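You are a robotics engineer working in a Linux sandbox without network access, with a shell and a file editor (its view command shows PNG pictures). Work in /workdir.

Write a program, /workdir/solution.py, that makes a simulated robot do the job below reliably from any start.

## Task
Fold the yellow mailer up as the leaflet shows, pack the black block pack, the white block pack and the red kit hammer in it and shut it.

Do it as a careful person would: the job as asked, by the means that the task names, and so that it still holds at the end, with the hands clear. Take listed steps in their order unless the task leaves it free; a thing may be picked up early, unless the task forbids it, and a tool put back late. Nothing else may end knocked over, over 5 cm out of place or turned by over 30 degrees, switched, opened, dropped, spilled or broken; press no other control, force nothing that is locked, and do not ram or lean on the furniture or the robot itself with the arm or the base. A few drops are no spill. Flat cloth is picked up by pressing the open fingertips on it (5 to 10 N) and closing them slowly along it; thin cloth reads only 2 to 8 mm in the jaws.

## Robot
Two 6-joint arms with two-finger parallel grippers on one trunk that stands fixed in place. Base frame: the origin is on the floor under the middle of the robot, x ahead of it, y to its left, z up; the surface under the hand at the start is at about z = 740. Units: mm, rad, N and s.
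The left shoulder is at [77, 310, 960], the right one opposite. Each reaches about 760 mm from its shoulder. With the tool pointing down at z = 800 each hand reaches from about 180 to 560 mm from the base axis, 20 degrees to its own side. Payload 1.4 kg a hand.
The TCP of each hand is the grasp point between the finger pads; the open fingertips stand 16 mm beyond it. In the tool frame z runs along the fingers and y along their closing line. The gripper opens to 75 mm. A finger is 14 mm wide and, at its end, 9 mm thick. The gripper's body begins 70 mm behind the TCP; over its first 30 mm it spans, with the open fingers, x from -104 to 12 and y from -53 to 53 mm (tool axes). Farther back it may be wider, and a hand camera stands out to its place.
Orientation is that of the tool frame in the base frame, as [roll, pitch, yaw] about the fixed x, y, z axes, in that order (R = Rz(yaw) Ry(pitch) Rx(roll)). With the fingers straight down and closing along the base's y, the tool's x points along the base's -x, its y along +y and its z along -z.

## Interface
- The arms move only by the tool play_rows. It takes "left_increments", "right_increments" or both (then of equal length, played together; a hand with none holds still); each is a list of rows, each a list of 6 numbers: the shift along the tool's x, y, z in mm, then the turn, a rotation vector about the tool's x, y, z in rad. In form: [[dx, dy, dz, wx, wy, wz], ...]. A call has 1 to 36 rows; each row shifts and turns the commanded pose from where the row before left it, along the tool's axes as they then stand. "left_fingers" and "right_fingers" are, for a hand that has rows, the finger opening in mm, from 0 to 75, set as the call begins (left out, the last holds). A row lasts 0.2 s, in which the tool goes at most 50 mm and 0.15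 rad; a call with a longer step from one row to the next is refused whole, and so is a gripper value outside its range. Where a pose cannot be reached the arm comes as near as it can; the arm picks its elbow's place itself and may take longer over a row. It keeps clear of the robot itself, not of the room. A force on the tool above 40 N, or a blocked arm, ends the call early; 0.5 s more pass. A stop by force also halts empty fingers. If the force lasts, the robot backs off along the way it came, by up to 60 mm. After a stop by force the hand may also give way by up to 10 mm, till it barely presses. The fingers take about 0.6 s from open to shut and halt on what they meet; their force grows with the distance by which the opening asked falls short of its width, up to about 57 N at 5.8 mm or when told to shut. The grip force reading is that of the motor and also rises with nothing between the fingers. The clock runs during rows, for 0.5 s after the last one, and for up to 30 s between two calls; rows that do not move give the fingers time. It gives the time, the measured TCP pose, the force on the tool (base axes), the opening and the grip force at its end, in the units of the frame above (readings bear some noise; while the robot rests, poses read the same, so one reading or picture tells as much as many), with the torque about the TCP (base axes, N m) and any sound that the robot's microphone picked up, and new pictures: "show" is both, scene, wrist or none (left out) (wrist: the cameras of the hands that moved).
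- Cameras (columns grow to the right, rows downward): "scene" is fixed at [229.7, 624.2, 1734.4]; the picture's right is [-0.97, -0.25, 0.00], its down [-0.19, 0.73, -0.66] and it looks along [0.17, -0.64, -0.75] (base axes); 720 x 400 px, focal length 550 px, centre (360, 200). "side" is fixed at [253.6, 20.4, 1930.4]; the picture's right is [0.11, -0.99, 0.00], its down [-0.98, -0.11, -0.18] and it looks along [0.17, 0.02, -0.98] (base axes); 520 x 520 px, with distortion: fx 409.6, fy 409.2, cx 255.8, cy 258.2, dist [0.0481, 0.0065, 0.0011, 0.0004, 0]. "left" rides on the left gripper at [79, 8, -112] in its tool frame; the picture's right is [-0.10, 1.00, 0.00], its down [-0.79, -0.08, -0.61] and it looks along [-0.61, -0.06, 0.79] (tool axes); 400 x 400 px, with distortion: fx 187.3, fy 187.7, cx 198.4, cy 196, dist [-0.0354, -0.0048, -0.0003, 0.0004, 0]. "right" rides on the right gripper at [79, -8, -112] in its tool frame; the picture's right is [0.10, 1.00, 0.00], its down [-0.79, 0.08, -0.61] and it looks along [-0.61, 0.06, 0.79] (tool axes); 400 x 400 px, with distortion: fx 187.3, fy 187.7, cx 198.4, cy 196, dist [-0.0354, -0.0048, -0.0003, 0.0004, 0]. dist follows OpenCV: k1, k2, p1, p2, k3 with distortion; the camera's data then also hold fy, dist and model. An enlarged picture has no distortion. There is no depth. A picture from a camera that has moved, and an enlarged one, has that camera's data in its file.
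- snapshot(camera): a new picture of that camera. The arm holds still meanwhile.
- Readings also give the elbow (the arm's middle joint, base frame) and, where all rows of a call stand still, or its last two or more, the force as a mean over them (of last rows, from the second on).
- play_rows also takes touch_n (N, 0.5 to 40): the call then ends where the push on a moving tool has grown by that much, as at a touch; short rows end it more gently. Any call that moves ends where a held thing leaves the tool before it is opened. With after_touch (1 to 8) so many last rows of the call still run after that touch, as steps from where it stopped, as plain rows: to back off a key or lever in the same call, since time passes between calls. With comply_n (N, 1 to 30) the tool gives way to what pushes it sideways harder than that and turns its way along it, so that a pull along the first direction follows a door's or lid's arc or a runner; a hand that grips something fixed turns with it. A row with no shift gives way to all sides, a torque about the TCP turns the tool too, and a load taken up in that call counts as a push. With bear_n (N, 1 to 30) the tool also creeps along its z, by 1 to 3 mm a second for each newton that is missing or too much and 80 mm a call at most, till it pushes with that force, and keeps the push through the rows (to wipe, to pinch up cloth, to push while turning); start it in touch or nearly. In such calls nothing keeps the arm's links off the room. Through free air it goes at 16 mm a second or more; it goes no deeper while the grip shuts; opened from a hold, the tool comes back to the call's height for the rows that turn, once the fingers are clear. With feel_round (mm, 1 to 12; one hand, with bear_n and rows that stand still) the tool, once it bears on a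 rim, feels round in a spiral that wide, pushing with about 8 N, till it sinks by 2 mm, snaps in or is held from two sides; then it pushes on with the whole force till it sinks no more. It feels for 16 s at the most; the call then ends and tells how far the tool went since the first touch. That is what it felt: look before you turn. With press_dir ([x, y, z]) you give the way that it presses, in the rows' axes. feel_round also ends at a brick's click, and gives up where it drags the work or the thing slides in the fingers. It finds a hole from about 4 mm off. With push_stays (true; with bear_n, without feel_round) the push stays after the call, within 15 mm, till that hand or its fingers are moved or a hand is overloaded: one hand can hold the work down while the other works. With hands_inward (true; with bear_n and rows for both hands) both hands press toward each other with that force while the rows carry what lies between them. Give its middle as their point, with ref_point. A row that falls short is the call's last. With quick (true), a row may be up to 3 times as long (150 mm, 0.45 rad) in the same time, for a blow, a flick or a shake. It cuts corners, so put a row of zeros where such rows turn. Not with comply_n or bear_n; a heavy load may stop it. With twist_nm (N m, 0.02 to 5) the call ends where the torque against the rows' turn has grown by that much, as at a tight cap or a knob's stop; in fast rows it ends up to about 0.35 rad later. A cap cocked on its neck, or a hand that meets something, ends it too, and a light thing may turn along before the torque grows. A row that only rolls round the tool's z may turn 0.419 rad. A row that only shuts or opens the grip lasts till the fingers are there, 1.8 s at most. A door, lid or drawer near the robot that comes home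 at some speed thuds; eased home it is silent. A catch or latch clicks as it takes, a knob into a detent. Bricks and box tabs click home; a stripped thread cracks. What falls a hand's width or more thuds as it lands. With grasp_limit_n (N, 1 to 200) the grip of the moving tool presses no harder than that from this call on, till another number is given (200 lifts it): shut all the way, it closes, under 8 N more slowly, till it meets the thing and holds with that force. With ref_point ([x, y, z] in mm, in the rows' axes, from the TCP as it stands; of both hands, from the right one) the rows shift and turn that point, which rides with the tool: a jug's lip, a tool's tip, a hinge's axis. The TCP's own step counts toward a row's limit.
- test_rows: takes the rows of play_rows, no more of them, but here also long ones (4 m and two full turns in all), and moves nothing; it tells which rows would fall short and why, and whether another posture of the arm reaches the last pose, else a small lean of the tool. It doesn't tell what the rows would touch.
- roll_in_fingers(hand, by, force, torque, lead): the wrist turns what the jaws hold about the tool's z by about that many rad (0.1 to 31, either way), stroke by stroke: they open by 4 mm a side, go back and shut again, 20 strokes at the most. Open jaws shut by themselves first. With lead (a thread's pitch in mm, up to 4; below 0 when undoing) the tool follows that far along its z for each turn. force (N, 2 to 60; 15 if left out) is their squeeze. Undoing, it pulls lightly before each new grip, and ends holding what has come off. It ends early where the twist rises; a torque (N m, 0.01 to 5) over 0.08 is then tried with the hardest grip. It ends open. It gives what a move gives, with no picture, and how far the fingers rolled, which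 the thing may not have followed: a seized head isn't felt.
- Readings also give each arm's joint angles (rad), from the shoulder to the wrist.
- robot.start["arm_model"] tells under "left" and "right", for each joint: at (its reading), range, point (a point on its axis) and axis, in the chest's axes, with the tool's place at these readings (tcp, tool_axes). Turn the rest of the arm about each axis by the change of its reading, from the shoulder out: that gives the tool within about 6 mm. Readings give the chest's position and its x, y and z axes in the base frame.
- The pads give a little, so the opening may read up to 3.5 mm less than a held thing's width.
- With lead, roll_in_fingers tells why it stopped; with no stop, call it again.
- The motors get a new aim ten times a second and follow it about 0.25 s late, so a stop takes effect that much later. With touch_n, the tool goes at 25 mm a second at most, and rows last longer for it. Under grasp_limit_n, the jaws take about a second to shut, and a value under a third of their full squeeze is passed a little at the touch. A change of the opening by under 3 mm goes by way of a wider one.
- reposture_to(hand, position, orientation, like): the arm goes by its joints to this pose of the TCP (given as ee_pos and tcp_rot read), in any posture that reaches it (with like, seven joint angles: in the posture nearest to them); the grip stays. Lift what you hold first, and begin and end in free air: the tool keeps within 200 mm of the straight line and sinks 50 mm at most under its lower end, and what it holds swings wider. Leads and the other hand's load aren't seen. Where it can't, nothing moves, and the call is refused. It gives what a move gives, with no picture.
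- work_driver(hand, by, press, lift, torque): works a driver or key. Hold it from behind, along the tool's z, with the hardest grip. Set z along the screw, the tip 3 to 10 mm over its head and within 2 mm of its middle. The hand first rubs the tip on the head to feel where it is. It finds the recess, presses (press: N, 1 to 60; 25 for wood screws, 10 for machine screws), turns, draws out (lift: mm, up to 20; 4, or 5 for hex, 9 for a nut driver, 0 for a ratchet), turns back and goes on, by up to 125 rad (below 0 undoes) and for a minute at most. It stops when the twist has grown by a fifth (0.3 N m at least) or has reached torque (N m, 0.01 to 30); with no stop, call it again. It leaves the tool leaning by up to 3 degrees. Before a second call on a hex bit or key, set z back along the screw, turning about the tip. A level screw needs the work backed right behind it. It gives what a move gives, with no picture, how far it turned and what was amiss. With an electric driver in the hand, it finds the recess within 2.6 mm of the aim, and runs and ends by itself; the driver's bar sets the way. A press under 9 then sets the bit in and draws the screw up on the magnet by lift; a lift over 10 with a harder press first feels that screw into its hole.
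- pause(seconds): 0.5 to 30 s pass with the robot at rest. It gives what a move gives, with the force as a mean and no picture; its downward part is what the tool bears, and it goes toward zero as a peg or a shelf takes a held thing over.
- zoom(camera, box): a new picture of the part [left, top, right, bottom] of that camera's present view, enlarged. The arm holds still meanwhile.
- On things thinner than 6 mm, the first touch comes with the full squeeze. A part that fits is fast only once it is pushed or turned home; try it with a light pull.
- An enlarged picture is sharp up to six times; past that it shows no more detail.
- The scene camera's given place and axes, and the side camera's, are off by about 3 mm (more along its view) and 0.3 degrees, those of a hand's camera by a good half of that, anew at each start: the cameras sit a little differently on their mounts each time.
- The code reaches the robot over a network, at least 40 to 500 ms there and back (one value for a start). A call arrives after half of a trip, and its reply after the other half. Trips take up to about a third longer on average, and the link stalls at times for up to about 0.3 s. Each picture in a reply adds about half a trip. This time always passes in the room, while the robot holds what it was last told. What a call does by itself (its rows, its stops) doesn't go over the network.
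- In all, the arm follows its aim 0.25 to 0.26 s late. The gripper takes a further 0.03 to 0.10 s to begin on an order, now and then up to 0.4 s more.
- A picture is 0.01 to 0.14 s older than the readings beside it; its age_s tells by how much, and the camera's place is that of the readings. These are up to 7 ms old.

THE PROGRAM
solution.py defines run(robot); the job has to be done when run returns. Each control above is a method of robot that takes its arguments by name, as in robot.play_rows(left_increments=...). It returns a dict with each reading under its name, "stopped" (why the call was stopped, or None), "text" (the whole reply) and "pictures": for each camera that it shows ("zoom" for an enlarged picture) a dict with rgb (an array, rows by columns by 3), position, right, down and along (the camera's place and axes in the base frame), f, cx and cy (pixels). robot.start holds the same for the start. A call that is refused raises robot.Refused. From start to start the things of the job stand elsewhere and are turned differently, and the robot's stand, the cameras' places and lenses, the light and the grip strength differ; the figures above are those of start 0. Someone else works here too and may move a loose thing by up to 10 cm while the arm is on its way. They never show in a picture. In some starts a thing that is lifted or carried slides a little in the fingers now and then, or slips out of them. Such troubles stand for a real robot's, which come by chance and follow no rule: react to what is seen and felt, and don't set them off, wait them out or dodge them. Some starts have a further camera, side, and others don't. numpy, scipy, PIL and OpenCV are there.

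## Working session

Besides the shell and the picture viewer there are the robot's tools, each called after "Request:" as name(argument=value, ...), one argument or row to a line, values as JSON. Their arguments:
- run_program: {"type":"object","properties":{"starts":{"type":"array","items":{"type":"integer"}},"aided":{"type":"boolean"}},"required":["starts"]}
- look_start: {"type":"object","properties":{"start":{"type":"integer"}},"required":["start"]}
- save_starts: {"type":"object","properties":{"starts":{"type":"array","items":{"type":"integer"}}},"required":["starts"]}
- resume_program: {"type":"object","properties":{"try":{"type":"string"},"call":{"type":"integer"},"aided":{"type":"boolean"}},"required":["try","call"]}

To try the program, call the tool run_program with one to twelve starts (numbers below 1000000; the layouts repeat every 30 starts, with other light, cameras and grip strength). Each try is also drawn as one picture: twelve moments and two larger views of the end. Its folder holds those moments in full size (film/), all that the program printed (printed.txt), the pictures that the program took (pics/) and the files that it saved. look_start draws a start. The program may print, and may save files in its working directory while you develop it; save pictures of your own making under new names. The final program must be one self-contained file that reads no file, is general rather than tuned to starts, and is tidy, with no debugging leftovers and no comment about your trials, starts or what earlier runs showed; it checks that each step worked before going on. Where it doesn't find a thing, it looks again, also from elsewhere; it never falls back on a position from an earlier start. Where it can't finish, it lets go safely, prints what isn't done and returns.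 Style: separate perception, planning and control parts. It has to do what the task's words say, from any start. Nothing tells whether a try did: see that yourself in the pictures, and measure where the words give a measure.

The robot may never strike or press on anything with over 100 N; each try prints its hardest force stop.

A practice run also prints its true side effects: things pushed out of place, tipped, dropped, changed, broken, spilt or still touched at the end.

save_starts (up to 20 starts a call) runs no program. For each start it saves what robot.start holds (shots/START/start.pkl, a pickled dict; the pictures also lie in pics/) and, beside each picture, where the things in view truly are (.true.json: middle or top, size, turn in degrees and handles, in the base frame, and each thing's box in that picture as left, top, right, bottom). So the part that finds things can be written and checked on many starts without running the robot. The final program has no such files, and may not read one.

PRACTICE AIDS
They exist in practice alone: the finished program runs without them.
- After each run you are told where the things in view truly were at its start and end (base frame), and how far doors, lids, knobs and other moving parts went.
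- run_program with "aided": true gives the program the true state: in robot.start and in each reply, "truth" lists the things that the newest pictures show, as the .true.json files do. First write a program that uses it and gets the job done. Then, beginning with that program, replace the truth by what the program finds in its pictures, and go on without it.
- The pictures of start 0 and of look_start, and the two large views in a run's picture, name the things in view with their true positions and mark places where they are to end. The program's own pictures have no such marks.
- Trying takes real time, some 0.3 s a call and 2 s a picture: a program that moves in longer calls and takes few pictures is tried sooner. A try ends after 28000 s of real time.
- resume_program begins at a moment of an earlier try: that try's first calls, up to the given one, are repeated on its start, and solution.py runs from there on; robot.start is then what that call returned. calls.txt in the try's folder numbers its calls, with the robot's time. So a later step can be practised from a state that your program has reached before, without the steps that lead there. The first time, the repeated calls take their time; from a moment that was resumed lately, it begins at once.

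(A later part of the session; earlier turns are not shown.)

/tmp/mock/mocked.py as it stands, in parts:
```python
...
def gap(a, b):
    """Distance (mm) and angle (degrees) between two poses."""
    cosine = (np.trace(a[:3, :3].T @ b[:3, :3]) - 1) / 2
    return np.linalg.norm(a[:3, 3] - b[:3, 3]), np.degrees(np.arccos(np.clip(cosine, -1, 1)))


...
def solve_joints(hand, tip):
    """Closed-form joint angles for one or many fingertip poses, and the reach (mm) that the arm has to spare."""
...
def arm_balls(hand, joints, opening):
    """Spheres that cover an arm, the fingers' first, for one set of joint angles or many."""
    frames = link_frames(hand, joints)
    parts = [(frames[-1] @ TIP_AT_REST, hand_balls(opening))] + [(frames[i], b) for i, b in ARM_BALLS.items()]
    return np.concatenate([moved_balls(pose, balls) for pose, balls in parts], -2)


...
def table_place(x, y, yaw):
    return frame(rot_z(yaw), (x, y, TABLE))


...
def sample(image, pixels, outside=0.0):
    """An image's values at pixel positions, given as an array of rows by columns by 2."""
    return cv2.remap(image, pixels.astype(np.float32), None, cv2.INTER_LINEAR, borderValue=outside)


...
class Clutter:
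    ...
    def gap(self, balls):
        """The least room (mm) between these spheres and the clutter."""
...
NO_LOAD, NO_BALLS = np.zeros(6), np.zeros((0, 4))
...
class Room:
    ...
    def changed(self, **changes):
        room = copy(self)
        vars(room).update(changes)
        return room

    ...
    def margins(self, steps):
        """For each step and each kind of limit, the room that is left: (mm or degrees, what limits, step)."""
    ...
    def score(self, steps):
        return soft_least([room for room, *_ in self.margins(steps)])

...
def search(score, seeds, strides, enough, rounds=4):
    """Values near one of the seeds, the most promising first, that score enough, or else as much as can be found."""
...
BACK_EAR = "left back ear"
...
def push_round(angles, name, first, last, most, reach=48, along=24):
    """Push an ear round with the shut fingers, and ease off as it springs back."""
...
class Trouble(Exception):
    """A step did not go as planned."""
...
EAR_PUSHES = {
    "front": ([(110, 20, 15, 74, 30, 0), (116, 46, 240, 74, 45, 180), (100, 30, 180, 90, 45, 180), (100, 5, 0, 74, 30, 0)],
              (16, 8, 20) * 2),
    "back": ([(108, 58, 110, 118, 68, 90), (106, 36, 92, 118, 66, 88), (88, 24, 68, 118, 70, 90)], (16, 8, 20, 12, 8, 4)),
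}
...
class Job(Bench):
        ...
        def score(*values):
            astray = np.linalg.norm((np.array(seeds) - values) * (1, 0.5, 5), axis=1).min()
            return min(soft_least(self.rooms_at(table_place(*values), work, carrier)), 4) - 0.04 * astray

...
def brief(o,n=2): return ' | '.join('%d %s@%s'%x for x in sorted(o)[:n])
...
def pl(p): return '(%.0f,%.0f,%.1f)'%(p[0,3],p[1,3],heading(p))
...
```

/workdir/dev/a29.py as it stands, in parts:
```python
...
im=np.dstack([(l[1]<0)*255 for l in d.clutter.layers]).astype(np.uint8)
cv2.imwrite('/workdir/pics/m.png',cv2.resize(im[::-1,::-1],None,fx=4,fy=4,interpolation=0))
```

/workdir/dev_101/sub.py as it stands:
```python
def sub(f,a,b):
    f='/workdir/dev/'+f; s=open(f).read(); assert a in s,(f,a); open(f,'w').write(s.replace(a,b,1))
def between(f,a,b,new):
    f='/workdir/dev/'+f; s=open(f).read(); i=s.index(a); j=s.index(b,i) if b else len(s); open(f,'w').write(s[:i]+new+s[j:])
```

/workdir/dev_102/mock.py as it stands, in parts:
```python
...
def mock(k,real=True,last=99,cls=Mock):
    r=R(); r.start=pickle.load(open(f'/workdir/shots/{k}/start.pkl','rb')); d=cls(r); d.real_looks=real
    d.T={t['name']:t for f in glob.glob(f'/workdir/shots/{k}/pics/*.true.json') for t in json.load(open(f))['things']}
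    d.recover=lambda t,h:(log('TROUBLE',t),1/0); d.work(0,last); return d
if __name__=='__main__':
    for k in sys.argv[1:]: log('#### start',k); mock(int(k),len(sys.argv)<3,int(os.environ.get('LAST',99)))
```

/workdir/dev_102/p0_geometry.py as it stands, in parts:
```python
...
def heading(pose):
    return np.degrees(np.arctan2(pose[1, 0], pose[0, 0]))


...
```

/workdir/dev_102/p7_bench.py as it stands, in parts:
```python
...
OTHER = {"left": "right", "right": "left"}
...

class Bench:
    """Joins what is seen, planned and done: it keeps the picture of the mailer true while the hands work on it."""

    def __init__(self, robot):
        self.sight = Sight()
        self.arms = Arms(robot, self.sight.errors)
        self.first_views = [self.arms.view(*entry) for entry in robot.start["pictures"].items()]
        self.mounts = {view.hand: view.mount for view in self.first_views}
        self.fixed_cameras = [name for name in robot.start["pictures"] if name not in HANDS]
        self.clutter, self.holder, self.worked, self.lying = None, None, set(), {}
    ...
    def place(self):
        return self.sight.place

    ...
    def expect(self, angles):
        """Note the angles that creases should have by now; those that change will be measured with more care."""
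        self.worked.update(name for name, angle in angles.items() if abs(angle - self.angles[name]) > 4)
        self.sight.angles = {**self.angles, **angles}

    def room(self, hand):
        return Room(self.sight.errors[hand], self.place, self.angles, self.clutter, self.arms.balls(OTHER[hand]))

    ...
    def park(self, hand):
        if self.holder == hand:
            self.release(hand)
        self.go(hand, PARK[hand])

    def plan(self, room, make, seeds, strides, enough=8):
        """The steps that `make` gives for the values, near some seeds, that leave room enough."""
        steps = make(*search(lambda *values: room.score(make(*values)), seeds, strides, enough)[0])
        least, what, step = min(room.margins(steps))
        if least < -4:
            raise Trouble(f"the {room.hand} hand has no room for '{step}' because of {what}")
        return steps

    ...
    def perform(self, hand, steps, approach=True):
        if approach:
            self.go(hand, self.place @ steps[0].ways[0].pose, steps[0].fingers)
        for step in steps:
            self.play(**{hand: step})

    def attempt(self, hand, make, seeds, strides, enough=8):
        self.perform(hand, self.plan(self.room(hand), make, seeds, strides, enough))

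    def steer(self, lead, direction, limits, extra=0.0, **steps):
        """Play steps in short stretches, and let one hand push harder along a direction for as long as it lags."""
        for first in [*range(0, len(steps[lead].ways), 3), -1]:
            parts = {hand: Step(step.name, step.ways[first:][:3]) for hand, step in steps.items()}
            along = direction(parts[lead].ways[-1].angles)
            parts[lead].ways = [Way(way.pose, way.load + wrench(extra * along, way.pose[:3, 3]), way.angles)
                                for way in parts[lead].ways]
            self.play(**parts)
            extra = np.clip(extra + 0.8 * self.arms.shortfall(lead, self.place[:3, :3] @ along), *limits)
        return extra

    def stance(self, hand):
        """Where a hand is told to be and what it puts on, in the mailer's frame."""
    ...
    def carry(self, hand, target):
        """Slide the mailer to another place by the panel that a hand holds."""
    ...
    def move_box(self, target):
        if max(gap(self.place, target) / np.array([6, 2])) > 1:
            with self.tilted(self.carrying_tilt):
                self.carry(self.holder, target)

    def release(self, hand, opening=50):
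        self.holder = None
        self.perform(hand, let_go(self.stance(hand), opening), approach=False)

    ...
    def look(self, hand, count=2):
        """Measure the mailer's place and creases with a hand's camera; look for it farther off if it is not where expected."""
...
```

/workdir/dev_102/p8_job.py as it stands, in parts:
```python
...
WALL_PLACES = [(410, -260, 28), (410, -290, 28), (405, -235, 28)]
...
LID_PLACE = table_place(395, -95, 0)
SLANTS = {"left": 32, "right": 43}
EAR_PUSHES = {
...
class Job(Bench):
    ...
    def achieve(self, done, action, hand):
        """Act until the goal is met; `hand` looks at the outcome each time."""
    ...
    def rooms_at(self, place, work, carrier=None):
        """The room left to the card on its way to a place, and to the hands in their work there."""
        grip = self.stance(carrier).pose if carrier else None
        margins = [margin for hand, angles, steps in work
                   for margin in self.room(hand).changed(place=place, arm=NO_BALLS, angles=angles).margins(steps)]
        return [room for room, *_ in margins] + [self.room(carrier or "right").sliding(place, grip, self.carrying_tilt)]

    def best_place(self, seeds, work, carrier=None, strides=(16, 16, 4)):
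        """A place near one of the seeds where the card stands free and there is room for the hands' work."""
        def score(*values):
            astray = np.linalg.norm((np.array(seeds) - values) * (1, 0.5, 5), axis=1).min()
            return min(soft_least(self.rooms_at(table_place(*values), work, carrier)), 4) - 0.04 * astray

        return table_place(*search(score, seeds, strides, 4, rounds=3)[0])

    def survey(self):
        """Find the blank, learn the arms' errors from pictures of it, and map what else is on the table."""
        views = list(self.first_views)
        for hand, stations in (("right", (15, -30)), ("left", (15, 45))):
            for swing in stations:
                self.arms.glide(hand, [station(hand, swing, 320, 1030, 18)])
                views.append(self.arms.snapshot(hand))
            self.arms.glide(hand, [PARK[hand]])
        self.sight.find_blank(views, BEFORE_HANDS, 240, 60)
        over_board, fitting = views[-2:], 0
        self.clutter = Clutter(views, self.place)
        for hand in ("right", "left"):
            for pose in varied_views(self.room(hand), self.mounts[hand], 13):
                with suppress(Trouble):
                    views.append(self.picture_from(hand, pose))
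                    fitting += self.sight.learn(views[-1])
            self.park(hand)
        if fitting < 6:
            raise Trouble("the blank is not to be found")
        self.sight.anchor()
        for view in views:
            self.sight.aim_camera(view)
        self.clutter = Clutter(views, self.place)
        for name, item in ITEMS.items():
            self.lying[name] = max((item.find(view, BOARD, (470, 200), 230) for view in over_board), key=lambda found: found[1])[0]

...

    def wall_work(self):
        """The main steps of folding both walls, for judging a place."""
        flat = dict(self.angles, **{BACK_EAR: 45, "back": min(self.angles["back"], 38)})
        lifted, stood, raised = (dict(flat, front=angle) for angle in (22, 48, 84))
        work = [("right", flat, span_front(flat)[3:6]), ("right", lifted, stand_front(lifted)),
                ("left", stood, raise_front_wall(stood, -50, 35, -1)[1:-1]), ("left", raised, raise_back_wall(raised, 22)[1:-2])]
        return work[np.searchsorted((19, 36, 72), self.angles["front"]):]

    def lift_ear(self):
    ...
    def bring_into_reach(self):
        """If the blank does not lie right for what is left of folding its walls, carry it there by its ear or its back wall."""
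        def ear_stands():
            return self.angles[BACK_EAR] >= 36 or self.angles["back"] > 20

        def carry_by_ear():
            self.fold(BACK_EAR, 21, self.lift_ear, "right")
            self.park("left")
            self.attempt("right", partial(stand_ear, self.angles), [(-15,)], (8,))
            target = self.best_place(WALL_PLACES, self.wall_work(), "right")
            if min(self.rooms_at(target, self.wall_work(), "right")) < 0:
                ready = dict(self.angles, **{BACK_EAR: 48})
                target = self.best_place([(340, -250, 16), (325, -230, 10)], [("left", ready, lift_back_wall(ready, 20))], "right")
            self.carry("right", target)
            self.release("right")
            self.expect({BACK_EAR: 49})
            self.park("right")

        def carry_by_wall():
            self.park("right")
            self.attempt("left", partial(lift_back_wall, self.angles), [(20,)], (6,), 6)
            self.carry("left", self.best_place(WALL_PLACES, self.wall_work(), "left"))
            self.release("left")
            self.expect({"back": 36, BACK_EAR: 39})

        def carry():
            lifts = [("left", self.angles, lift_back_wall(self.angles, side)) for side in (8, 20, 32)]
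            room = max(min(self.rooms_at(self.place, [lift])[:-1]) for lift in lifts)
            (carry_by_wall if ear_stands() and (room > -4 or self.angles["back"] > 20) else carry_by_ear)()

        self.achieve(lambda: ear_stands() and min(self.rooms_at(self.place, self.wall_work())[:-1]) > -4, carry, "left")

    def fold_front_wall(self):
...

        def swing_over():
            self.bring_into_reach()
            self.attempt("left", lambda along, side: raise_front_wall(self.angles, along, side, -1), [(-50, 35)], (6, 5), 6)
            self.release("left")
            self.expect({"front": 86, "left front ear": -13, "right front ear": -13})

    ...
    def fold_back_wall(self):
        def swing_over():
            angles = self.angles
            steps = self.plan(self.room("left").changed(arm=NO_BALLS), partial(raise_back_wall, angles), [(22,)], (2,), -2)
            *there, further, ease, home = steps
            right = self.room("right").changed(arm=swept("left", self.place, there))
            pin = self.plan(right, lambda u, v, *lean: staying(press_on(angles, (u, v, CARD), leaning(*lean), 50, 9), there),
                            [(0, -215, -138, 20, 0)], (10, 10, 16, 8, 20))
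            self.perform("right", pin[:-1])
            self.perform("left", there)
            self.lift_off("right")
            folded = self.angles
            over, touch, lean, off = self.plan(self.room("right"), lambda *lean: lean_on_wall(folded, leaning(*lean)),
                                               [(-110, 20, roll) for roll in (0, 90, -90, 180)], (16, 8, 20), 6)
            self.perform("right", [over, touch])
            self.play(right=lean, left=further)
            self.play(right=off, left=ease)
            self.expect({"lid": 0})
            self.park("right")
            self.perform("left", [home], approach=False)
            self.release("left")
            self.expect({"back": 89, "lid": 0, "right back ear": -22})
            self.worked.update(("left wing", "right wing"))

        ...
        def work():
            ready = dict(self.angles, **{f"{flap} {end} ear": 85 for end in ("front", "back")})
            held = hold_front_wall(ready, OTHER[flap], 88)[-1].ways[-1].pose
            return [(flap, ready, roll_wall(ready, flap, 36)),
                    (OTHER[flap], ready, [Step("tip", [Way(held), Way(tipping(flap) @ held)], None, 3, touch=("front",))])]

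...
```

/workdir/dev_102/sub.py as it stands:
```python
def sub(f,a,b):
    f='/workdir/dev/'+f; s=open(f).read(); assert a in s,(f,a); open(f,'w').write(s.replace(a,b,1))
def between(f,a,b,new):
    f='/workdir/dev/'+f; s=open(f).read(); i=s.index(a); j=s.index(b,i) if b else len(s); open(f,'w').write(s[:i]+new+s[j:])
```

View /workdir/pics/m2.png

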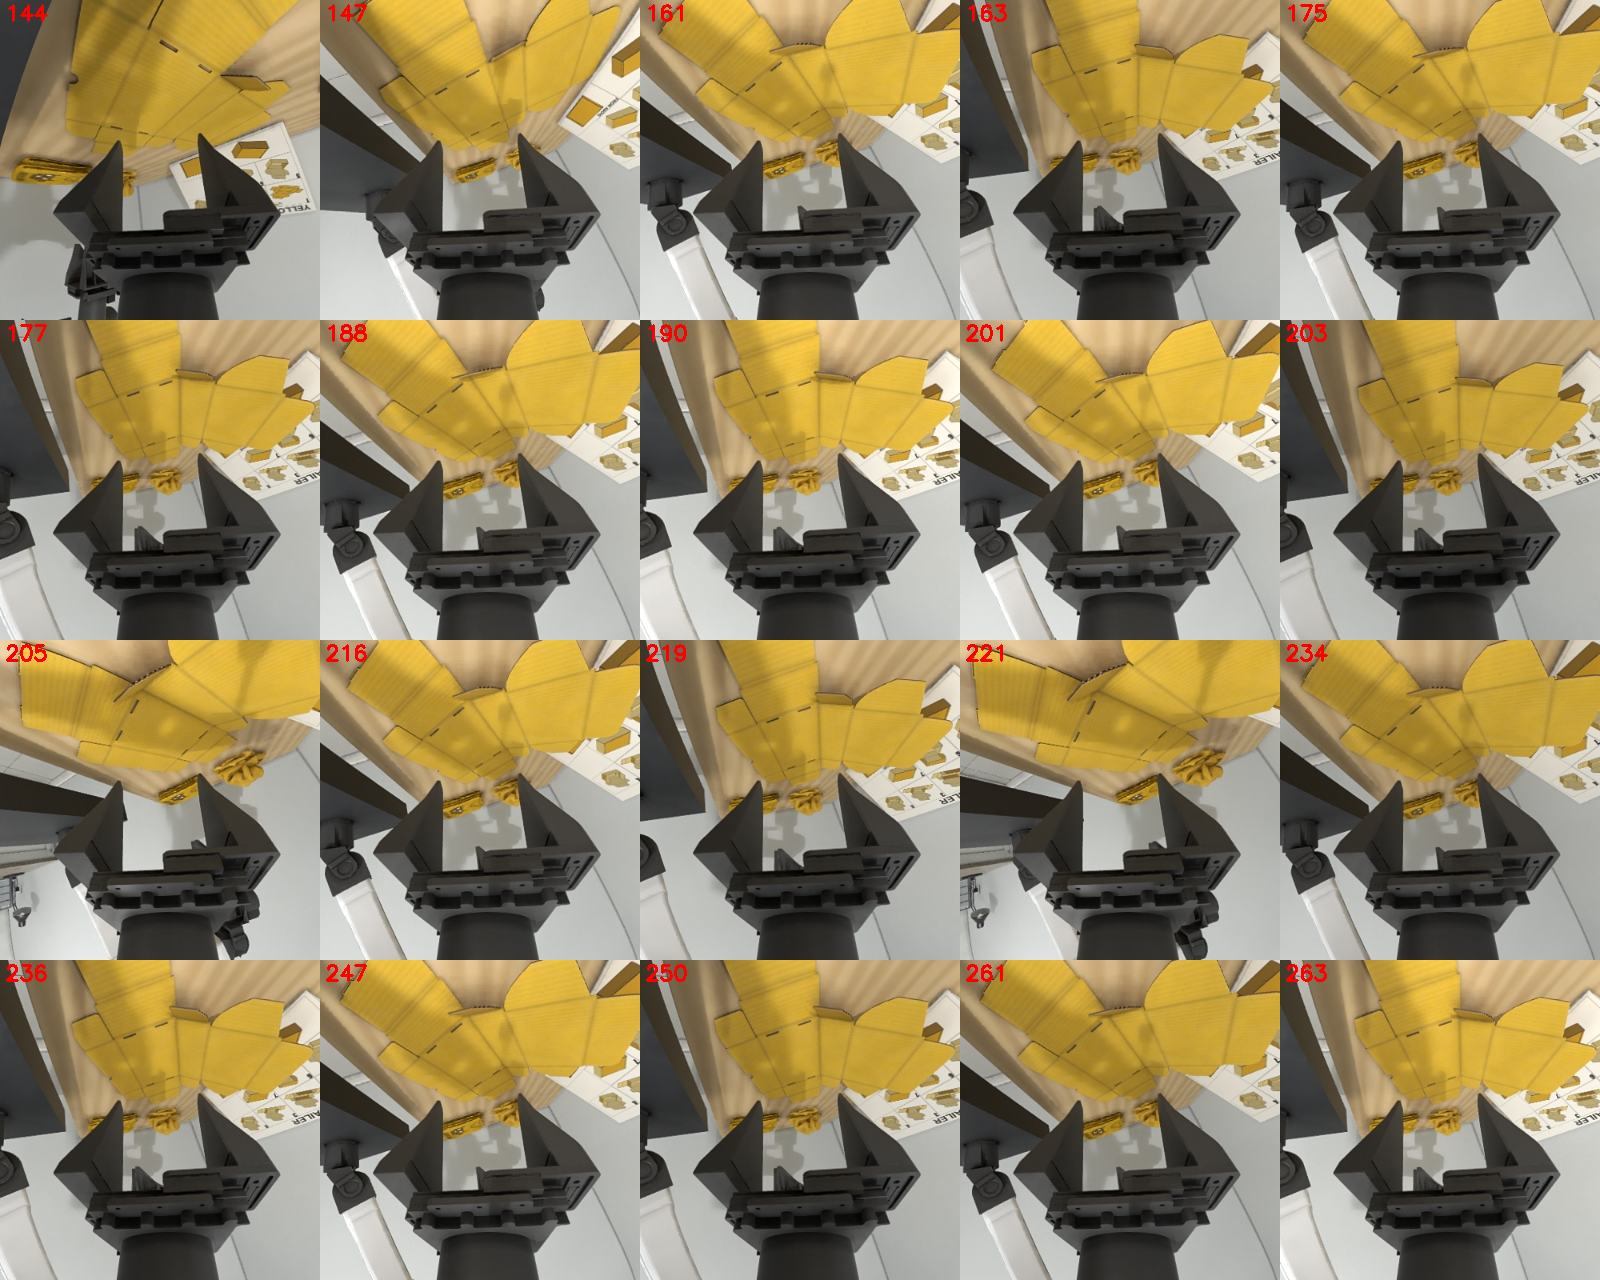

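```bash
cd /workdir/runs; awk '/^== 1 /{f=1} /^== 2 /{f=0} f' 101_start125/log.txt | cut -c1-170 | tail -52; awk '/^== 1 /{f=1} /^== 4 /{f=0} f' 101_start130/log.txt | grep -E "look|place|carry|plan" | cut -c1-170
```

```text
    107 open r [104 116  44] err [2 5 3] 1deg w 75.1 lbe=40
    108 away r [101 126  84] err [ 0  0 -3] 1deg w 75.1 
112 t242 look r (346,-261,-21.6) 0.92  d(-1,-2,-0.3) lbe=40
  plan r [-19.] 7 left back ear@squeeze | 7 left back ear@squeeze 0.5s
    114 over r [ 86 152  49] err [0 3 4] 0deg w 31.8 
    115 down r [ 96 143  27] err [1 3 4] 0deg w 28.7 
    116 close r [ 96 141  30] err [1 1 7] 1deg w 11.5 lbe=43
    117 squeeze r [ 97 128  42] err [ 3 -4  9] 2deg w 1.8 lbe=66 M(5,5,1.3)
    118 squeeze r [ 97 126  42] err [3 5 4] 1deg w 1.6 lbe=68
    119 swing r [ 97 130  41] err [2 4 5] 1deg w 1.6 lbe=61
  place (398,-244,32.0) slide 1 0 the robot@over | 0 clutter@swing 10.9s
  place (340,-254,16.0) slide 3 -2 table@swing | -2 table@swing 1.7s
    120 carry r [ -6 162  40] err [4 0 4] 1deg w 1.6 lbe=59 M(-3,2,37.3)
    121 let go r [ 96 132  39] err [ 3 -2  2] 1deg w 49.7 lbe=48 M(2,1,0.0)
    122 away r [ 75 157  79] err [ 0 -2 -3] 0deg w 49.7 
127 t298 look l (343,-257,15.3) 0.95  d(-0,1,-0.4) lbe=48[48]
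  plan l [26.] 10 left back ear@squeeze | 10 left back ear@close 0.2s
    129 over l [131 147  54] err [ 4 -1  5] 1deg w 26.2 
    130 down l [121 136  39] err [ 2 -1  4] 1deg w 26.2 
    131 close l [120 136  36] err [1 0 2] 0deg w 2.2 lbe=52
    132 squeeze l [120 134  40] err [2 1 3] 0deg w 2.2 
    133 swing l [ 49 137  67] err [  0 -10  14] 4deg w 1.4 B=75 lbe=42 M(-38,18,-19.6)
    134 swing l [ 84 140  59] err [-1 -1  2] 1deg w 1.7 B=37 lbe=44 M(-30,18,-10.6)
  place (406,-216,35.0) slide 11 3 table@swing | 3 reach@over 10.6s
   MOVED 135 order board [503.0, 86.0, 744.0] [502.0, 94.0, 744.0]
    135 carry l [100 182  59] err [-3 -3  1] 1deg w 1.7  M(29,28,8.4)
    136 let go l [ 90 140  58] err [ 0 -1  0] 0deg w 49.8 B=28 M(-31,17,-10.6)
    137 away l [ 87 179  96] err [ 1 -2  0] 0deg w 49.8 
   MOVED 138 red kit hammer [415.0, 81.0, 756.0] [414.0, 94.0, 756.0]
141 t342 look l (365,-223,23.5) 0.88  d(0,-0,-0.1) B=29[28] lbe=44[44]
  plan l [26.] 10 left back ear@squeeze | 10 left back ear@close 0.1s
    143 over l [100 153  70] err [2 2 0] 0deg w 26.1  M(-0,0,0.1)
    144 down l [ 98 140  55] err [1 2 1] 0deg w 26.1 
    145 close l [ 99 137  56] err [ 2 -1  2] 0deg w 2.1 lbe=47
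    146 squeeze l [ 99 137  56] err [3 1 1] 0deg w 1.3 
    147 swing l [ 48 145  56] err [ 0 -2  2] 0deg w 1.3 B=88 lbe=24 M(-4,-4,-0.9)
    148 swing l [ 85 141  58] err [ 1 -1  1] 0deg w 1.3 B=44 lbe=38
  place (406,-216,35.0) slide 9 3 table@swing | 3 reach@over 10.6s
    149 carry l [ 90 144  57] err [-5 -1  0] 2deg w 1.3 B=42 M(25,-13,10.1)
    150 let go l [ 91 142  57] err [-2  1 -1] 1deg w 50.4 B=34 M(-5,-2,-0.0)
    151 away l [ 88 177  96] err [ 1 -3  0] 0deg w 50.4 
155 t385 look l (393,-224,33.3) 0.88  d(0,-0,-0.4) B=35[34] lbe=38[37]
  plan l [20] 10 left back ear@squeeze | 10 left back ear@close 0.0s
    157 over l [ 93 158  69] err [1 2 1] 0deg w 26.2  M(-0,0,0.4)
    158 down l [ 94 144  53] err [1 2 0] 0deg w 26.2 
    159 close l [ 95 141  55] err [ 2 -1  2] 0deg w 1.7 lbe=40
    160 squeeze l [ 94 140  56] err [2 0 1] 0deg w 1.7 
  place (406,-216,35.0) slide 14 3 table@swing | 3 reach@over 11.1s
    161 carry l [105 142  56] err [ 1 -1  1] 0deg w 1.7  M(9,-0,0.4)
    162 let go l [ 95 141  55] err [2 0 0] 0deg w 50.6  M(-5,1,-1.1)
    163 away l [ 91 178  93] err [ 2 -2 -1] 0deg w 50.6 
167 t422 look l (400,-220,33.8) 0.89  d(-0,-0,0.2) lbe=41[41]
  place (335,-255,-4.8) slide 18  0.8s
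  plan r [0] 8 front@drag | 8 front@off 0.1s
73 t140 look r (388,-218,-3.5) 0.88  d(-1,-1,-0.7)
  plan r [-12.] 6 back@open | 6 back@span 0.3s
88 t179 look r (386,-226,-3.9) 0.90  d(0,0,-0.1) lbe=21[20]
  plan r [-12.] 6 back@open | 6 back@span 0.3s
103 t211 look r (385,-229,-3.9) 0.89  d(-1,-1,-0.1) lbe=44[43]
  plan r [-17.] 8 left back ear@squeeze | 8 left back ear@squeeze 0.4s
  place (410,-264,27.0) slide 27 2 reach@over | 3 table@swing 9.4s
    111 carry r [ 47 117  38] err [ 3 -7  2] 2deg w 1.7 lbe=58 M(26,-41,30.1)
118 t257 look l (407,-272,25.4) 0.89  d(-2,0,-0.9) lbe=49[48]
  plan r [60. 14.] 6 the arm's softness@span | 7 front@slide 1.0s
135 t310 look r (414,-271,25.9) 0.84  d(1,-0,-0.3) F=22[23]
  plan l [26.] 9 left back ear@squeeze | 10 left back ear@close 0.1s
  place (414,-264,27.0) slide 73 2 reach@swing | 3 table@swing 7.3s
    144 carry l [ 85 144  57] err [ 0 -5 -1] 1deg w 1.8  M(3,-1,2.3)
150 t353 look l (415,-271,27.5) 0.88  d(-1,1,-0.7) B=34[34] lbe=37[36]
  plan r [29. 18.] 2 reach@over | 4 reach@close 1.1s
165 t395 look l (416,-270,28.7) 0.84  d(0,1,-0.5) F=47[47]
  plan l [-50.  39.] 5 front@squeeze | 8 floor@swing 1.2s
179 t437 look l (421,-277,28.3) 0.83  d(0,-0,0.0) F=88[88] lfe=-15[-13] rfe=-14[-13]
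  plan l [22] 3 table@swing | 3 table@swing 0.1s
  plan r [  10. -215. -154.   28.    0.] 9 right inner@press | 9 right inner@stay 0.3s
  plan r [-110   20  -90] 10 reach@off | 11 back@lean 0.1s
204 t520 look l (405,-276,18.7) 0.87  d(0,-1,-0.5) B=91 lbe=1[1] rbe=-23
```

```bash
cd /workdir/dev; head -30 p0_geometry.py; python3 - <<'E'
import sys; sys.path.insert(0,'/workdir/dev')
from sub import *
f='p8_job.py'
sub(f,'''    def wall_work(self):
        """The main steps of folding both walls, for judging a place."""''','''    def wall_work(self, both=True):
        """The main steps that are left of folding both walls, or the next wall alone, for judging a place."""''')
sub(f,'''        return work[np.searchsorted((19, 36, 72), self.angles["front"]):]
''','''        done = np.searchsorted((19, 36, 72), self.angles["front"])
        return work[done:] if both or done == 3 else work[done:3]
''')
sub(f,'''        """If the blank does not lie right for what is left of folding its walls, carry it there by its ear or its back wall."""
''','''        """If the blank does not lie right for folding the next wall, carry it there by its ear or its back wall.

        With each further carry, less room has to do."""
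''')
sub(f,'''            self.park("right")
            self.attempt("left", partial(lift_back_wall, self.angles), [(20,)], (6,), 6)
            self.carry("left", self.best_place(WALL_PLACES, self.wall_work(), "left"))
            self.release("left")
            self.expect({"back": 36, BACK_EAR: 39})
''','''            rest = max(36, self.angles["back"])
            self.park("right")
            self.attempt("left", partial(lift_back_wall, self.angles), [(20,)], (6,), 6)
            target = self.best_place(WALL_PLACES, self.wall_work(), "left")
            if min(self.rooms_at(target, self.wall_work())[:-1]) < 0:
                target = self.best_place(WALL_PLACES, self.wall_work(both=False), "left")
            self.carry("left", target)
            self.release("left")
            self.expect({"back": rest, BACK_EAR: 39})
''')
sub(f,'''        self.achieve(lambda: ear_stands() and min(self.rooms_at(self.place, self.wall_work())[:-1]) > -4, carry, "left")
''','''        def lies_right():
            return ear_stands() and min(self.rooms_at(self.place, self.wall_work(both=False))[:-1]) > min(-4, next(wanted))

        wanted = count(4, -4)
        self.achieve(lies_right, carry, "left")
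''')
sub(f,'''        def swing_over():
            angles = self.angles
''','''        def swing_over():
            self.bring_into_reach()
            angles = self.angles
''')
sub(f,'''    def survey(self):
''','''    def attempt(self, hand, make, seeds, strides, enough=8):
        """Plan and play steps. Where they lack room while the other hand holds the box, that hand first moves it."""
        try:
            steps = self.plan(self.room(hand), make, seeds, strides, enough)
        except NoRoom as lack:
            if self.holder != OTHER[hand]:
                raise
            self.move_box(self.best_place([(*self.place[:2, 3], heading(self.place))], [(hand, self.angles, lack.steps)], self.holder))
            self.post = None
            self.look(hand)
            steps = self.plan(self.room(hand), make, seeds, strides, enough)
        self.perform(hand, steps)

    def survey(self):
''')
sub('p7_bench.py','''class Bench:
''','''class NoRoom(Trouble):
    """Even the best steps that were found come too near something."""

    def __init__(self, why, steps):
        super().__init__(why)
        self.steps = steps


class Bench:
''')
sub('p7_bench.py','''raise Trouble(f"the {room.hand} hand has no room for '{step}' because of {what}")''','''raise NoRoom(f"the {room.hand} hand has no room for '{step}' because of {what}", steps)''')
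E
grep -n "count" p[0-9]_*.py | grep -v "^p4" | head -40
```

```text
"""Fold a mailer up from its flat blank, pack two block packs and a hammer in it, and shut it.

Perception fits a hinged model of the card, and the arms' own errors, to edges in the hands' pictures.
Planning lays out each move as fingertip poses and loads, and searches for the variant that has the most room.
Control plays these on the soft arms, measures the outcome and repeats what fell short.

Lengths are in mm, angles in degrees (those of joints in rad), forces in N and times in s."""

from contextlib import contextmanager, suppress
from copy import copy
from functools import cached_property, lru_cache, partial
from itertools import cycle, islice

import cv2
import numpy as np
from scipy.linalg import block_diag
from scipy.spatial.distance import cdist
from scipy.spatial.transform import Rotation

# ---------------------------------------------------------------- geometry

HANDS = ("left", "right")
SIGN = {"left": 1, "right": -1}
DOWN = np.diag([-1.0, 1.0, -1.0])
UP = np.array([0.0, 0.0, 1.0])


def unit(v):
    v = np.asarray(v, float)
    return v / np.linalg.norm(v)
p0_geometry.py:147:    """Joint angles in degrees, counted alike for both arms from the model's rest posture."""
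p0_geometry.py:239:def _chain(a, b, count, radius):
p0_geometry.py:240:    return [(*p, radius) for p in np.linspace(a, b, count)]
p2_sight.py:25:            count = round(np.linalg.norm(b - a) / stride)
p2_sight.py:26:            for point in np.linspace(a, b, 2 * count + 1)[1::2]:
p2_sight.py:346:        count = len(self.variance)
p2_sight.py:355:                own = slice(count + 6 * index, count + 6 * index + 6)
p2_sight.py:377:        self.variance = np.linalg.inv(information)[:count, :count]
p3_things.py:51:    `sure` is the fit from which it counts as found, and `slot` is its place in the box."""
p5_moves.py:363:    def stretch(name, first, last, count, **options):
p5_moves.py:364:        return Step(name, [way(*row) for row in np.linspace(first, last, count + 1)[1:]], last[4], touch=touch, slack=20, **options)
p6_arms.py:74:            count = int(np.ceil(max(*strides / (pace, 6.5, 2), 0.1)))
p6_arms.py:76:                for share in np.arange(1, count + 1) / count:
p6_arms.py:87:        poses = {hand: [blend(*pair, part / count) for pair, count in zip(rows, splits) for part in range(1, count + 1)]
p6_arms.py:149:            count = int(np.ceil(max(strides[0] / 35, strides[1] / 7.5, 0.1)))
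p6_arms.py:150:            poses += [forward(hand, q) for q in np.linspace(joints, target, count + 1)[1:]]
p7_bench.py:189:    def look(self, hand, count=2):
p7_bench.py:196:            poses = telling_views(self.room(hand), self.mounts[hand], self.arms.aim(hand), expected.mailer_variance(), count)
p8_job.py:202:        wanted = count(4, -4)
p8_job.py:336:            if self.arms.heard.count("click") >= 2:
```

```bash
cd /workdir/dev; python3 - <<'E'
import sys; sys.path.insert(0,'/workdir/dev')
from sub import *
f='p8_job.py'
sub(f,"> min(-4, next(wanted))","> next(wanted, -np.inf)")
sub(f,"wanted = count(4, -4)","wanted = iter((-4, -4, -4, -8, -12))")
E
export OMP_NUM_THREADS=1
(timeout 400 python3 mock.py 22 q > /tmp/m22.txt 2>&1 &) ; timeout 400 python3 mock.py 29 q > /tmp/m29.txt 2>&1; sleep 20; grep -v "^ *[0-9]* [a-z]* [lr] " /tmp/m22.txt | head -60;  grep -v "^ *[0-9]* [a-z]* [lr] " /tmp/m29.txt | head -60
```

```text
#### start 22
== 0 finding the mailer call 0 t0 cpu0
   REACH r 1 2
   REACH r 2 2
start (369,-348,1.0) 210.0 735.0
== 1 bringing the blank into reach call 2 t4 cpu0
  place (386,-318,26.0) slide -17 -15 reach@swing | -14 the robot@over 14.7s
  place (304,-286,10.0) slide 4 -2 table@swing | -2 table@swing 5.5s
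  place (414,-254,28.0) slide 45 3 table@swing | 3 back@swing 11.4s
== 2 folding up the front wall call 34 t73 cpu37
== 3 folding up the back wall call 67 t168 cpu43
== 4 folding the right ears in call 88 t238 cpu45
  place (360,-191,-14.0) slide 4  4.5s
   REACH l 96 0
  place (400,-247,-10.0) slide 13  4.5s
== 5 folding the left ears in call 112 t319 cpu59
  place (400,-247,-10.0) slide 16  4.2s
  place (400,-251,-10.0) slide 15 -4 clutter@over | -2 left back ear@over 1.5s
TROUBLE the left hand has no room for 'over' because of clutter
FAILED ZeroDivisionError('division by zero') 
#### start q
Traceback (most recent call last):
  File "/workdir/dev/mock.py", line 59, in <module>
    for k in sys.argv[1:]: log('#### start',k); mock(int(k),len(sys.argv)<3,int(os.environ.get('LAST',99)))
                                                     ~~~^^^
ValueError: invalid literal for int() with base 10: 'q'
#### start 29
== 0 finding the mailer call 0 t0 cpu0
start (301,-283,20.0) 165.0 685.0
== 1 bringing the blank into reach call 2 t3 cpu0
  place (385,-263,35.0) slide -18 -14 the robot@close | -14 the robot@down 19.8s
  place (340,-250,16.0) slide 5 -2 table@swing | -2 table@swing 3.0s
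  place (405,-279,27.0) slide 50 -1 clutter@swing | 0 reach@swing 17.0s
  place (417,-251,28.0) slide 45 3 the arm's softness@span | 3 back@swing 6.0s
== 2 folding up the front wall call 34 t71 cpu51
== 3 folding up the back wall call 67 t166 cpu56
  place (410,-290,28.0) slide 40 3 table@swing | 9 clutter@swing 1.0s
== 4 folding the right ears in call 96 t245 cpu60
  place (336,-191,-18.0) slide -8 0 the robot@tip | 2 clutter@over 3.7s
   REACH l 104 0
  place (400,-247,-10.0) slide 19  3.8s
== 5 folding the left ears in call 120 t329 cpu72
  place (400,-247,-10.0) slide 16  5.2s
== 6 rolling the left wall into its slots call 141 t402 cpu84
== 7 rolling the right wall into its slots call 165 t451 cpu86
  place (396,-102,-12.0) slide 35 3 left top@tip | 5 right front ear@squeeze 4.3s
  place (396,-102,-12.0) slide 35 3 left top@tip | 5 right front ear@squeeze 4.5s
== 8 packing the black block pack call 197 t516 cpu98
  place (380,-121,-18.0) slide 38  1.4s
== 9 packing the white block pack call 216 t567 cpu101
== 10 packing the red kit hammer call 228 t599 cpu103
== 11 folding the lid's wings and tuck call 240 t633 cpu104
  place (388,-70,-8.0) slide 9  3.6s
  place (400,-90,0.0) slide 14  0.7s
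== 12 shutting the lid call 283 t741 cpu111
== end call 316 t820 cpu113
#### start q
Traceback (most recent call last):
  File "/workdir/dev/mock.py", line 59, in <module>
    for k in sys.argv[1:]: log('#### start',k); mock(int(k),len(sys.argv)<3,int(os.environ.get('LAST',99)))
                                                     ~~~^^^
ValueError: invalid literal for int() with base 10: 'q'
```

```bash
cd /workdir/dev; cat > a22.py <<'E'
import sys
sys.argv=sys.argv[:1]
exec(open('/workdir/dev/mock.py').read().split("if __name__")[0])
d=mock(22,False,0)
d.sight.angles.update({'back':89,'front':88,BACK_EAR:-8,'left front ear':84,'right front ear':84,'right back ear':84})
def steps(a,b,c,dd,e,f): return push_round(d.angles,BACK_EAR,(a,b,c),(dd,e,f),146)
def show(p):
    r=d.room('left').changed(place=p,arm=NO_BALLS); v,b=search(lambda *v:r.score(steps(*v)),*EAR_PUSHES['back'],6); st=steps(*v)
    print(pl(p),np.round(v),brief(r.margins(st),3),flush=True)
    return r,st
r,st=show(table_place(400,-247,-10))
for w in st[0].ways:
    b=arm_balls('left',solve_joints('left',(r.place@w.pose)[None])[0],0)[0]
    g=[d.clutter.gap(x[None]) for x in b]; i=int(np.argmin(g)); print(np.round((r.place@w.pose)[:3,3]),i,np.round(b[i]),g[i], [float(sample(l[1],((b[i:i+1,:2]-d.clutter.CORNER)/5)[None,:,::-1])[0,0]) for l in d.clutter.layers])
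for s_ in EAR_PUSHES['back'][0]: print(s_,brief(r.margins(steps(*s_)),4))
im=np.dstack([(l[1]<0)*255 for l in d.clutter.layers]).astype(np.uint8)
cv2.imwrite('/workdir/pics/m.png',cv2.resize(im[::-1,::-1],None,fx=4,fy=4,interpolation=0))
for p in [(400,-275,-10),(380,-247,-10),(400,-247,0),(380,-260,-5)]:
    show(table_place(*p))
E
OMP_NUM_THREADS=1 python3 a22.py
```

```text
== 0 finding the mailer call 0 t0 cpu0
   REACH r 1 2
   REACH r 2 2
start (369,-348,1.0) 210.0 735.0
== end call 2 t4 cpu0
(400,-247,-10.0) [100.  56. 150. 130.  52.  90.] -6 clutter@over | -4 left front ear@push | -4 left front ear@back
[540. -45. 798.] 1 [542. -41. 795.   4.] 23.97586748679805 [-34.65431213378906, 209.47576904296875, 4995.0]
[540. -70. 781.] 1 [542. -65. 779.   4.] 7.200080382675765 [-27.03125, 223.93145751953125, 4995.0]
[540. -95. 765.] 1 [542. -90. 762.   4.] -6.6875 [-2.1875, 238.9147186279297, 4995.0]
[ 532. -119.  765.] 6 [536. -97. 774.   6.] 2.326488957174641 [4.21875, 247.38540649414062, 4995.0]
(108, 58, 110, 118, 68, 90) -14 clutter@back | -14 clutter@push | -7 clutter@over | 4 left front ear@back
(106, 36, 92, 118, 66, 88) -24 reach@over | -16 clutter@over | -12 clutter@back | -12 clutter@push
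(88, 24, 68, 118, 70, 90) -83 reach@over | -61 reach@push | -15 clutter@back | -15 clutter@push
(400,-275,-10.0) [120.  42. 100. 122.  62.  96.] 1 left front ear@back | 1 left front ear@push | 6 clutter@back
(380,-247,-10.0) [ 92.  62. 145. 118.  68.  90.] -6 clutter@over | 1 clutter@push | 4 clutter@back
(400,-247,0.0) [158.  76. 115. 112.  68.  90.] -5 clutter@over | -3 left back ear@over | 0 left inner@push
(380,-260,-5.0) [120.  28.  68. 115.  70.  94.] -1 clutter@over | 5 left back ear@push | 5 left wing@back
```

View /workdir/pics/m.png

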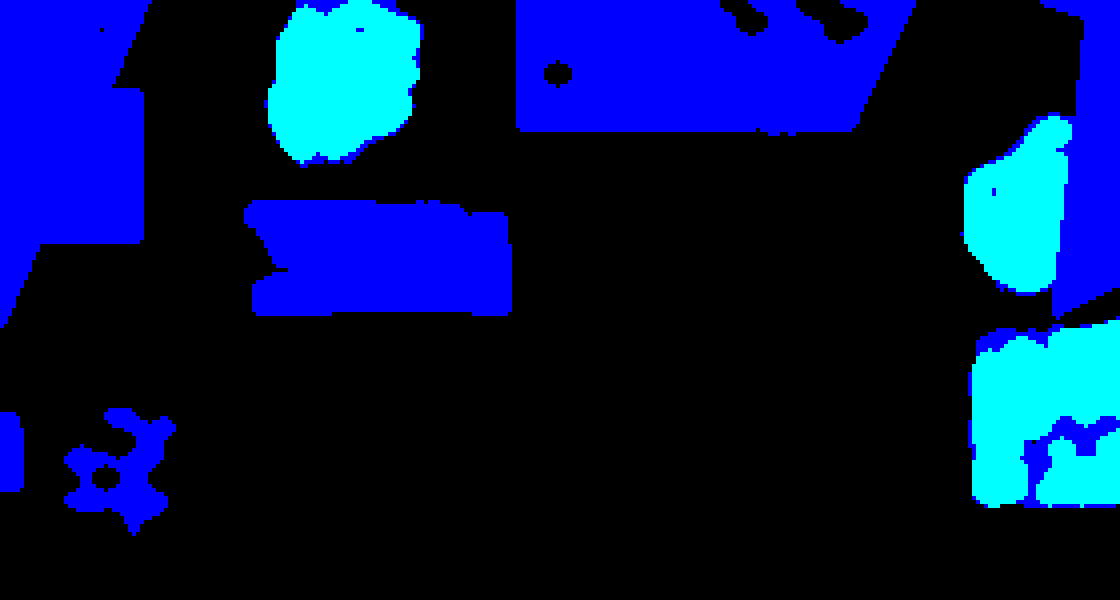

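```bash
cd /workdir/dev; python3 - <<'E'
import sys; sys.path.insert(0,'/workdir/dev')
from sub import *
f='p8_job.py'
between(f,'''    def attempt(self, hand, make''','''    def survey(self):
''','''    def attempt(self, hand, make, seeds, strides, enough=8):
        """Plan and play steps. Where they lack room while the other hand holds the box, that hand first moves it."""
        def room_at(place):
            room = self.room(hand).changed(place=place, arm=NO_BALLS)
            best = search(lambda *values: room.score(make(*values)), seeds, strides, 4, rounds=2)[1]
            return min(best, *self.rooms_at(place, [], self.holder))

        for moves_left in (2, 1, 0):
            try:
                steps = self.plan(self.room(hand), make, seeds, strides, enough)
            except Trouble:
                if not moves_left or self.holder != OTHER[hand]:
                    raise
                here = np.array([*self.place[:2, 3], heading(self.place)])
                self.move_box(max((table_place(*here + change) for change in SMALL_MOVES), key=room_at))
                self.post = None
                self.look(hand)
            else:
                return self.perform(hand, steps)

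''')
sub(f,'''SLANTS = {''','''SMALL_MOVES = [(0, -30, 0), (0, 30, 0), (-22, 0, 0), (22, 0, 0), (0, 0, -9), (0, 0, 9)]
SLANTS = {''')
between('p7_bench.py','class NoRoom','class Bench:','')
sub('p7_bench.py','''raise NoRoom(f"the {room.hand} hand has no room for '{step}' because of {what}", steps)''','''raise Trouble(f"the {room.hand} hand has no room for '{step}' because of {what}")''')
E
diff <(cat p[0-9]_*.py) ../final_102.py
export OMP_NUM_THREADS=1
timeout 500 python3 mock.py 22 q > /tmp/m22.txt 2>&1;  grep -v "^ *[0-9]* [a-z]* [lr] " /tmp/m22.txt | head -60
```

```text
2137d2136
< SMALL_MOVES = [(0, -30, 0), (0, 30, 0), (-22, 0, 0), (22, 0, 0), (0, 0, -9), (0, 0, 9)]
2220,2239d2218
<     def attempt(self, hand, make, seeds, strides, enough=8):
<         """Plan and play steps. Where they lack room while the other hand holds the box, that hand first moves it."""
<         def room_at(place):
<             room = self.room(hand).changed(place=place, arm=NO_BALLS)
<             best = search(lambda *values: room.score(make(*values)), seeds, strides, 4, rounds=2)[1]
<             return min(best, *self.rooms_at(place, [], self.holder))
< 
<         for moves_left in (2, 1, 0):
<             try:
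<                 steps = self.plan(self.room(hand), make, seeds, strides, enough)
<             except Trouble:
<                 if not moves_left or self.holder != OTHER[hand]:
<                     raise
<                 here = np.array([*self.place[:2, 3], heading(self.place)])
<                 self.move_box(max((table_place(*here + change) for change in SMALL_MOVES), key=room_at))
<                 self.post = None
<                 self.look(hand)
<             else:
<                 return self.perform(hand, steps)
< 
2276,2277c2255,2256
<     def wall_work(self, both=True):
<         """The main steps that are left of folding both walls, or the next wall alone, for judging a place."""
---
>     def wall_work(self):
>         """The main steps of folding both walls, for judging a place."""
2282,2283c2261
<         done = np.searchsorted((19, 36, 72), self.angles["front"])
<         return work[done:] if both or done == 3 else work[done:3]
---
>         return work[np.searchsorted((19, 36, 72), self.angles["front"]):]
2300,2302c2278
<         """If the blank does not lie right for folding the next wall, carry it there by its ear or its back wall.
< 
<         With each further carry, less room has to do."""
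---
>         """If the blank does not lie right for what is left of folding its walls, carry it there by its ear or its back wall."""
2320d2295
<             rest = max(36, self.angles["back"])
2323,2326c2298
<             target = self.best_place(WALL_PLACES, self.wall_work(), "left")
<             if min(self.rooms_at(target, self.wall_work())[:-1]) < 0:
<                 target = self.best_place(WALL_PLACES, self.wall_work(both=False), "left")
<             self.carry("left", target)
---
>             self.carry("left", self.best_place(WALL_PLACES, self.wall_work(), "left"))
2328c2300
<             self.expect({"back": rest, BACK_EAR: 39})
---
>             self.expect({"back": 36, BACK_EAR: 39})
2335,2339c2307
<         def lies_right():
<             return ear_stands() and min(self.rooms_at(self.place, self.wall_work(both=False))[:-1]) > next(wanted, -np.inf)
< 
<         wanted = iter((-4, -4, -4, -8, -12))
<         self.achieve(lies_right, carry, "left")
---
>         self.achieve(lambda: ear_stands() and min(self.rooms_at(self.place, self.wall_work())[:-1]) > -4, carry, "left")
2368d2335
<             self.bring_into_reach()
#### start 22
== 0 finding the mailer call 0 t0 cpu0
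   REACH r 1 2
   REACH r 2 2
start (369,-348,1.0) 210.0 735.0
== 1 bringing the blank into reach call 2 t4 cpu0
  place (386,-318,26.0) slide -17 -15 reach@swing | -14 the robot@over 14.5s
  place (304,-286,10.0) slide 4 -2 table@swing | -2 table@swing 5.3s
  place (414,-254,28.0) slide 45 3 table@swing | 3 back@swing 11.9s
== 2 folding up the front wall call 34 t73 cpu37
== 3 folding up the back wall call 67 t168 cpu44
== 4 folding the right ears in call 88 t238 cpu45
  place (360,-191,-14.0) slide 4  4.2s
   REACH l 96 0
  place (400,-247,-10.0) slide 13  4.1s
== 5 folding the left ears in call 112 t319 cpu59
  place (400,-247,-10.0) slide 16  5.0s
== 6 rolling the left wall into its slots call 136 t399 cpu137
  place (400,-247,-10.0) slide 10  4.8s
== 7 rolling the right wall into its slots call 163 t455 cpu144
  place (396,-102,-12.0) slide 17 3 left top@tip | 5 right front ear@squeeze 4.0s
  place (396,-102,-12.0) slide 22 3 left top@tip | 5 right front ear@squeeze 3.9s
== 8 packing the black block pack call 195 t519 cpu154
  place (332,-217,-34.0) slide 24 -10 reach@away | -10 reach@over 2.1s
   REACH l 210 0
   REACH l 211 0
   REACH l 214 0
== 9 packing the white block pack call 214 t575 cpu161
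== 10 packing the red kit hammer call 226 t610 cpu163
== 11 folding the lid's wings and tuck call 238 t647 cpu165
  place (392,-26,-4.0) slide 40  1.4s
  place (392,-26,-4.0) slide 40  1.2s
  place (400,-90,0.0) slide 36  0.6s
== 12 shutting the lid call 281 t757 cpu170
== end call 314 t836 cpu172
#### start q
Traceback (most recent call last):
  File "/workdir/dev/mock.py", line 59, in <module>
    for k in sys.argv[1:]: log('#### start',k); mock(int(k),len(sys.argv)<3,int(os.environ.get('LAST',99)))
                                                     ~~~^^^
ValueError: invalid literal for int() with base 10: 'q'
```

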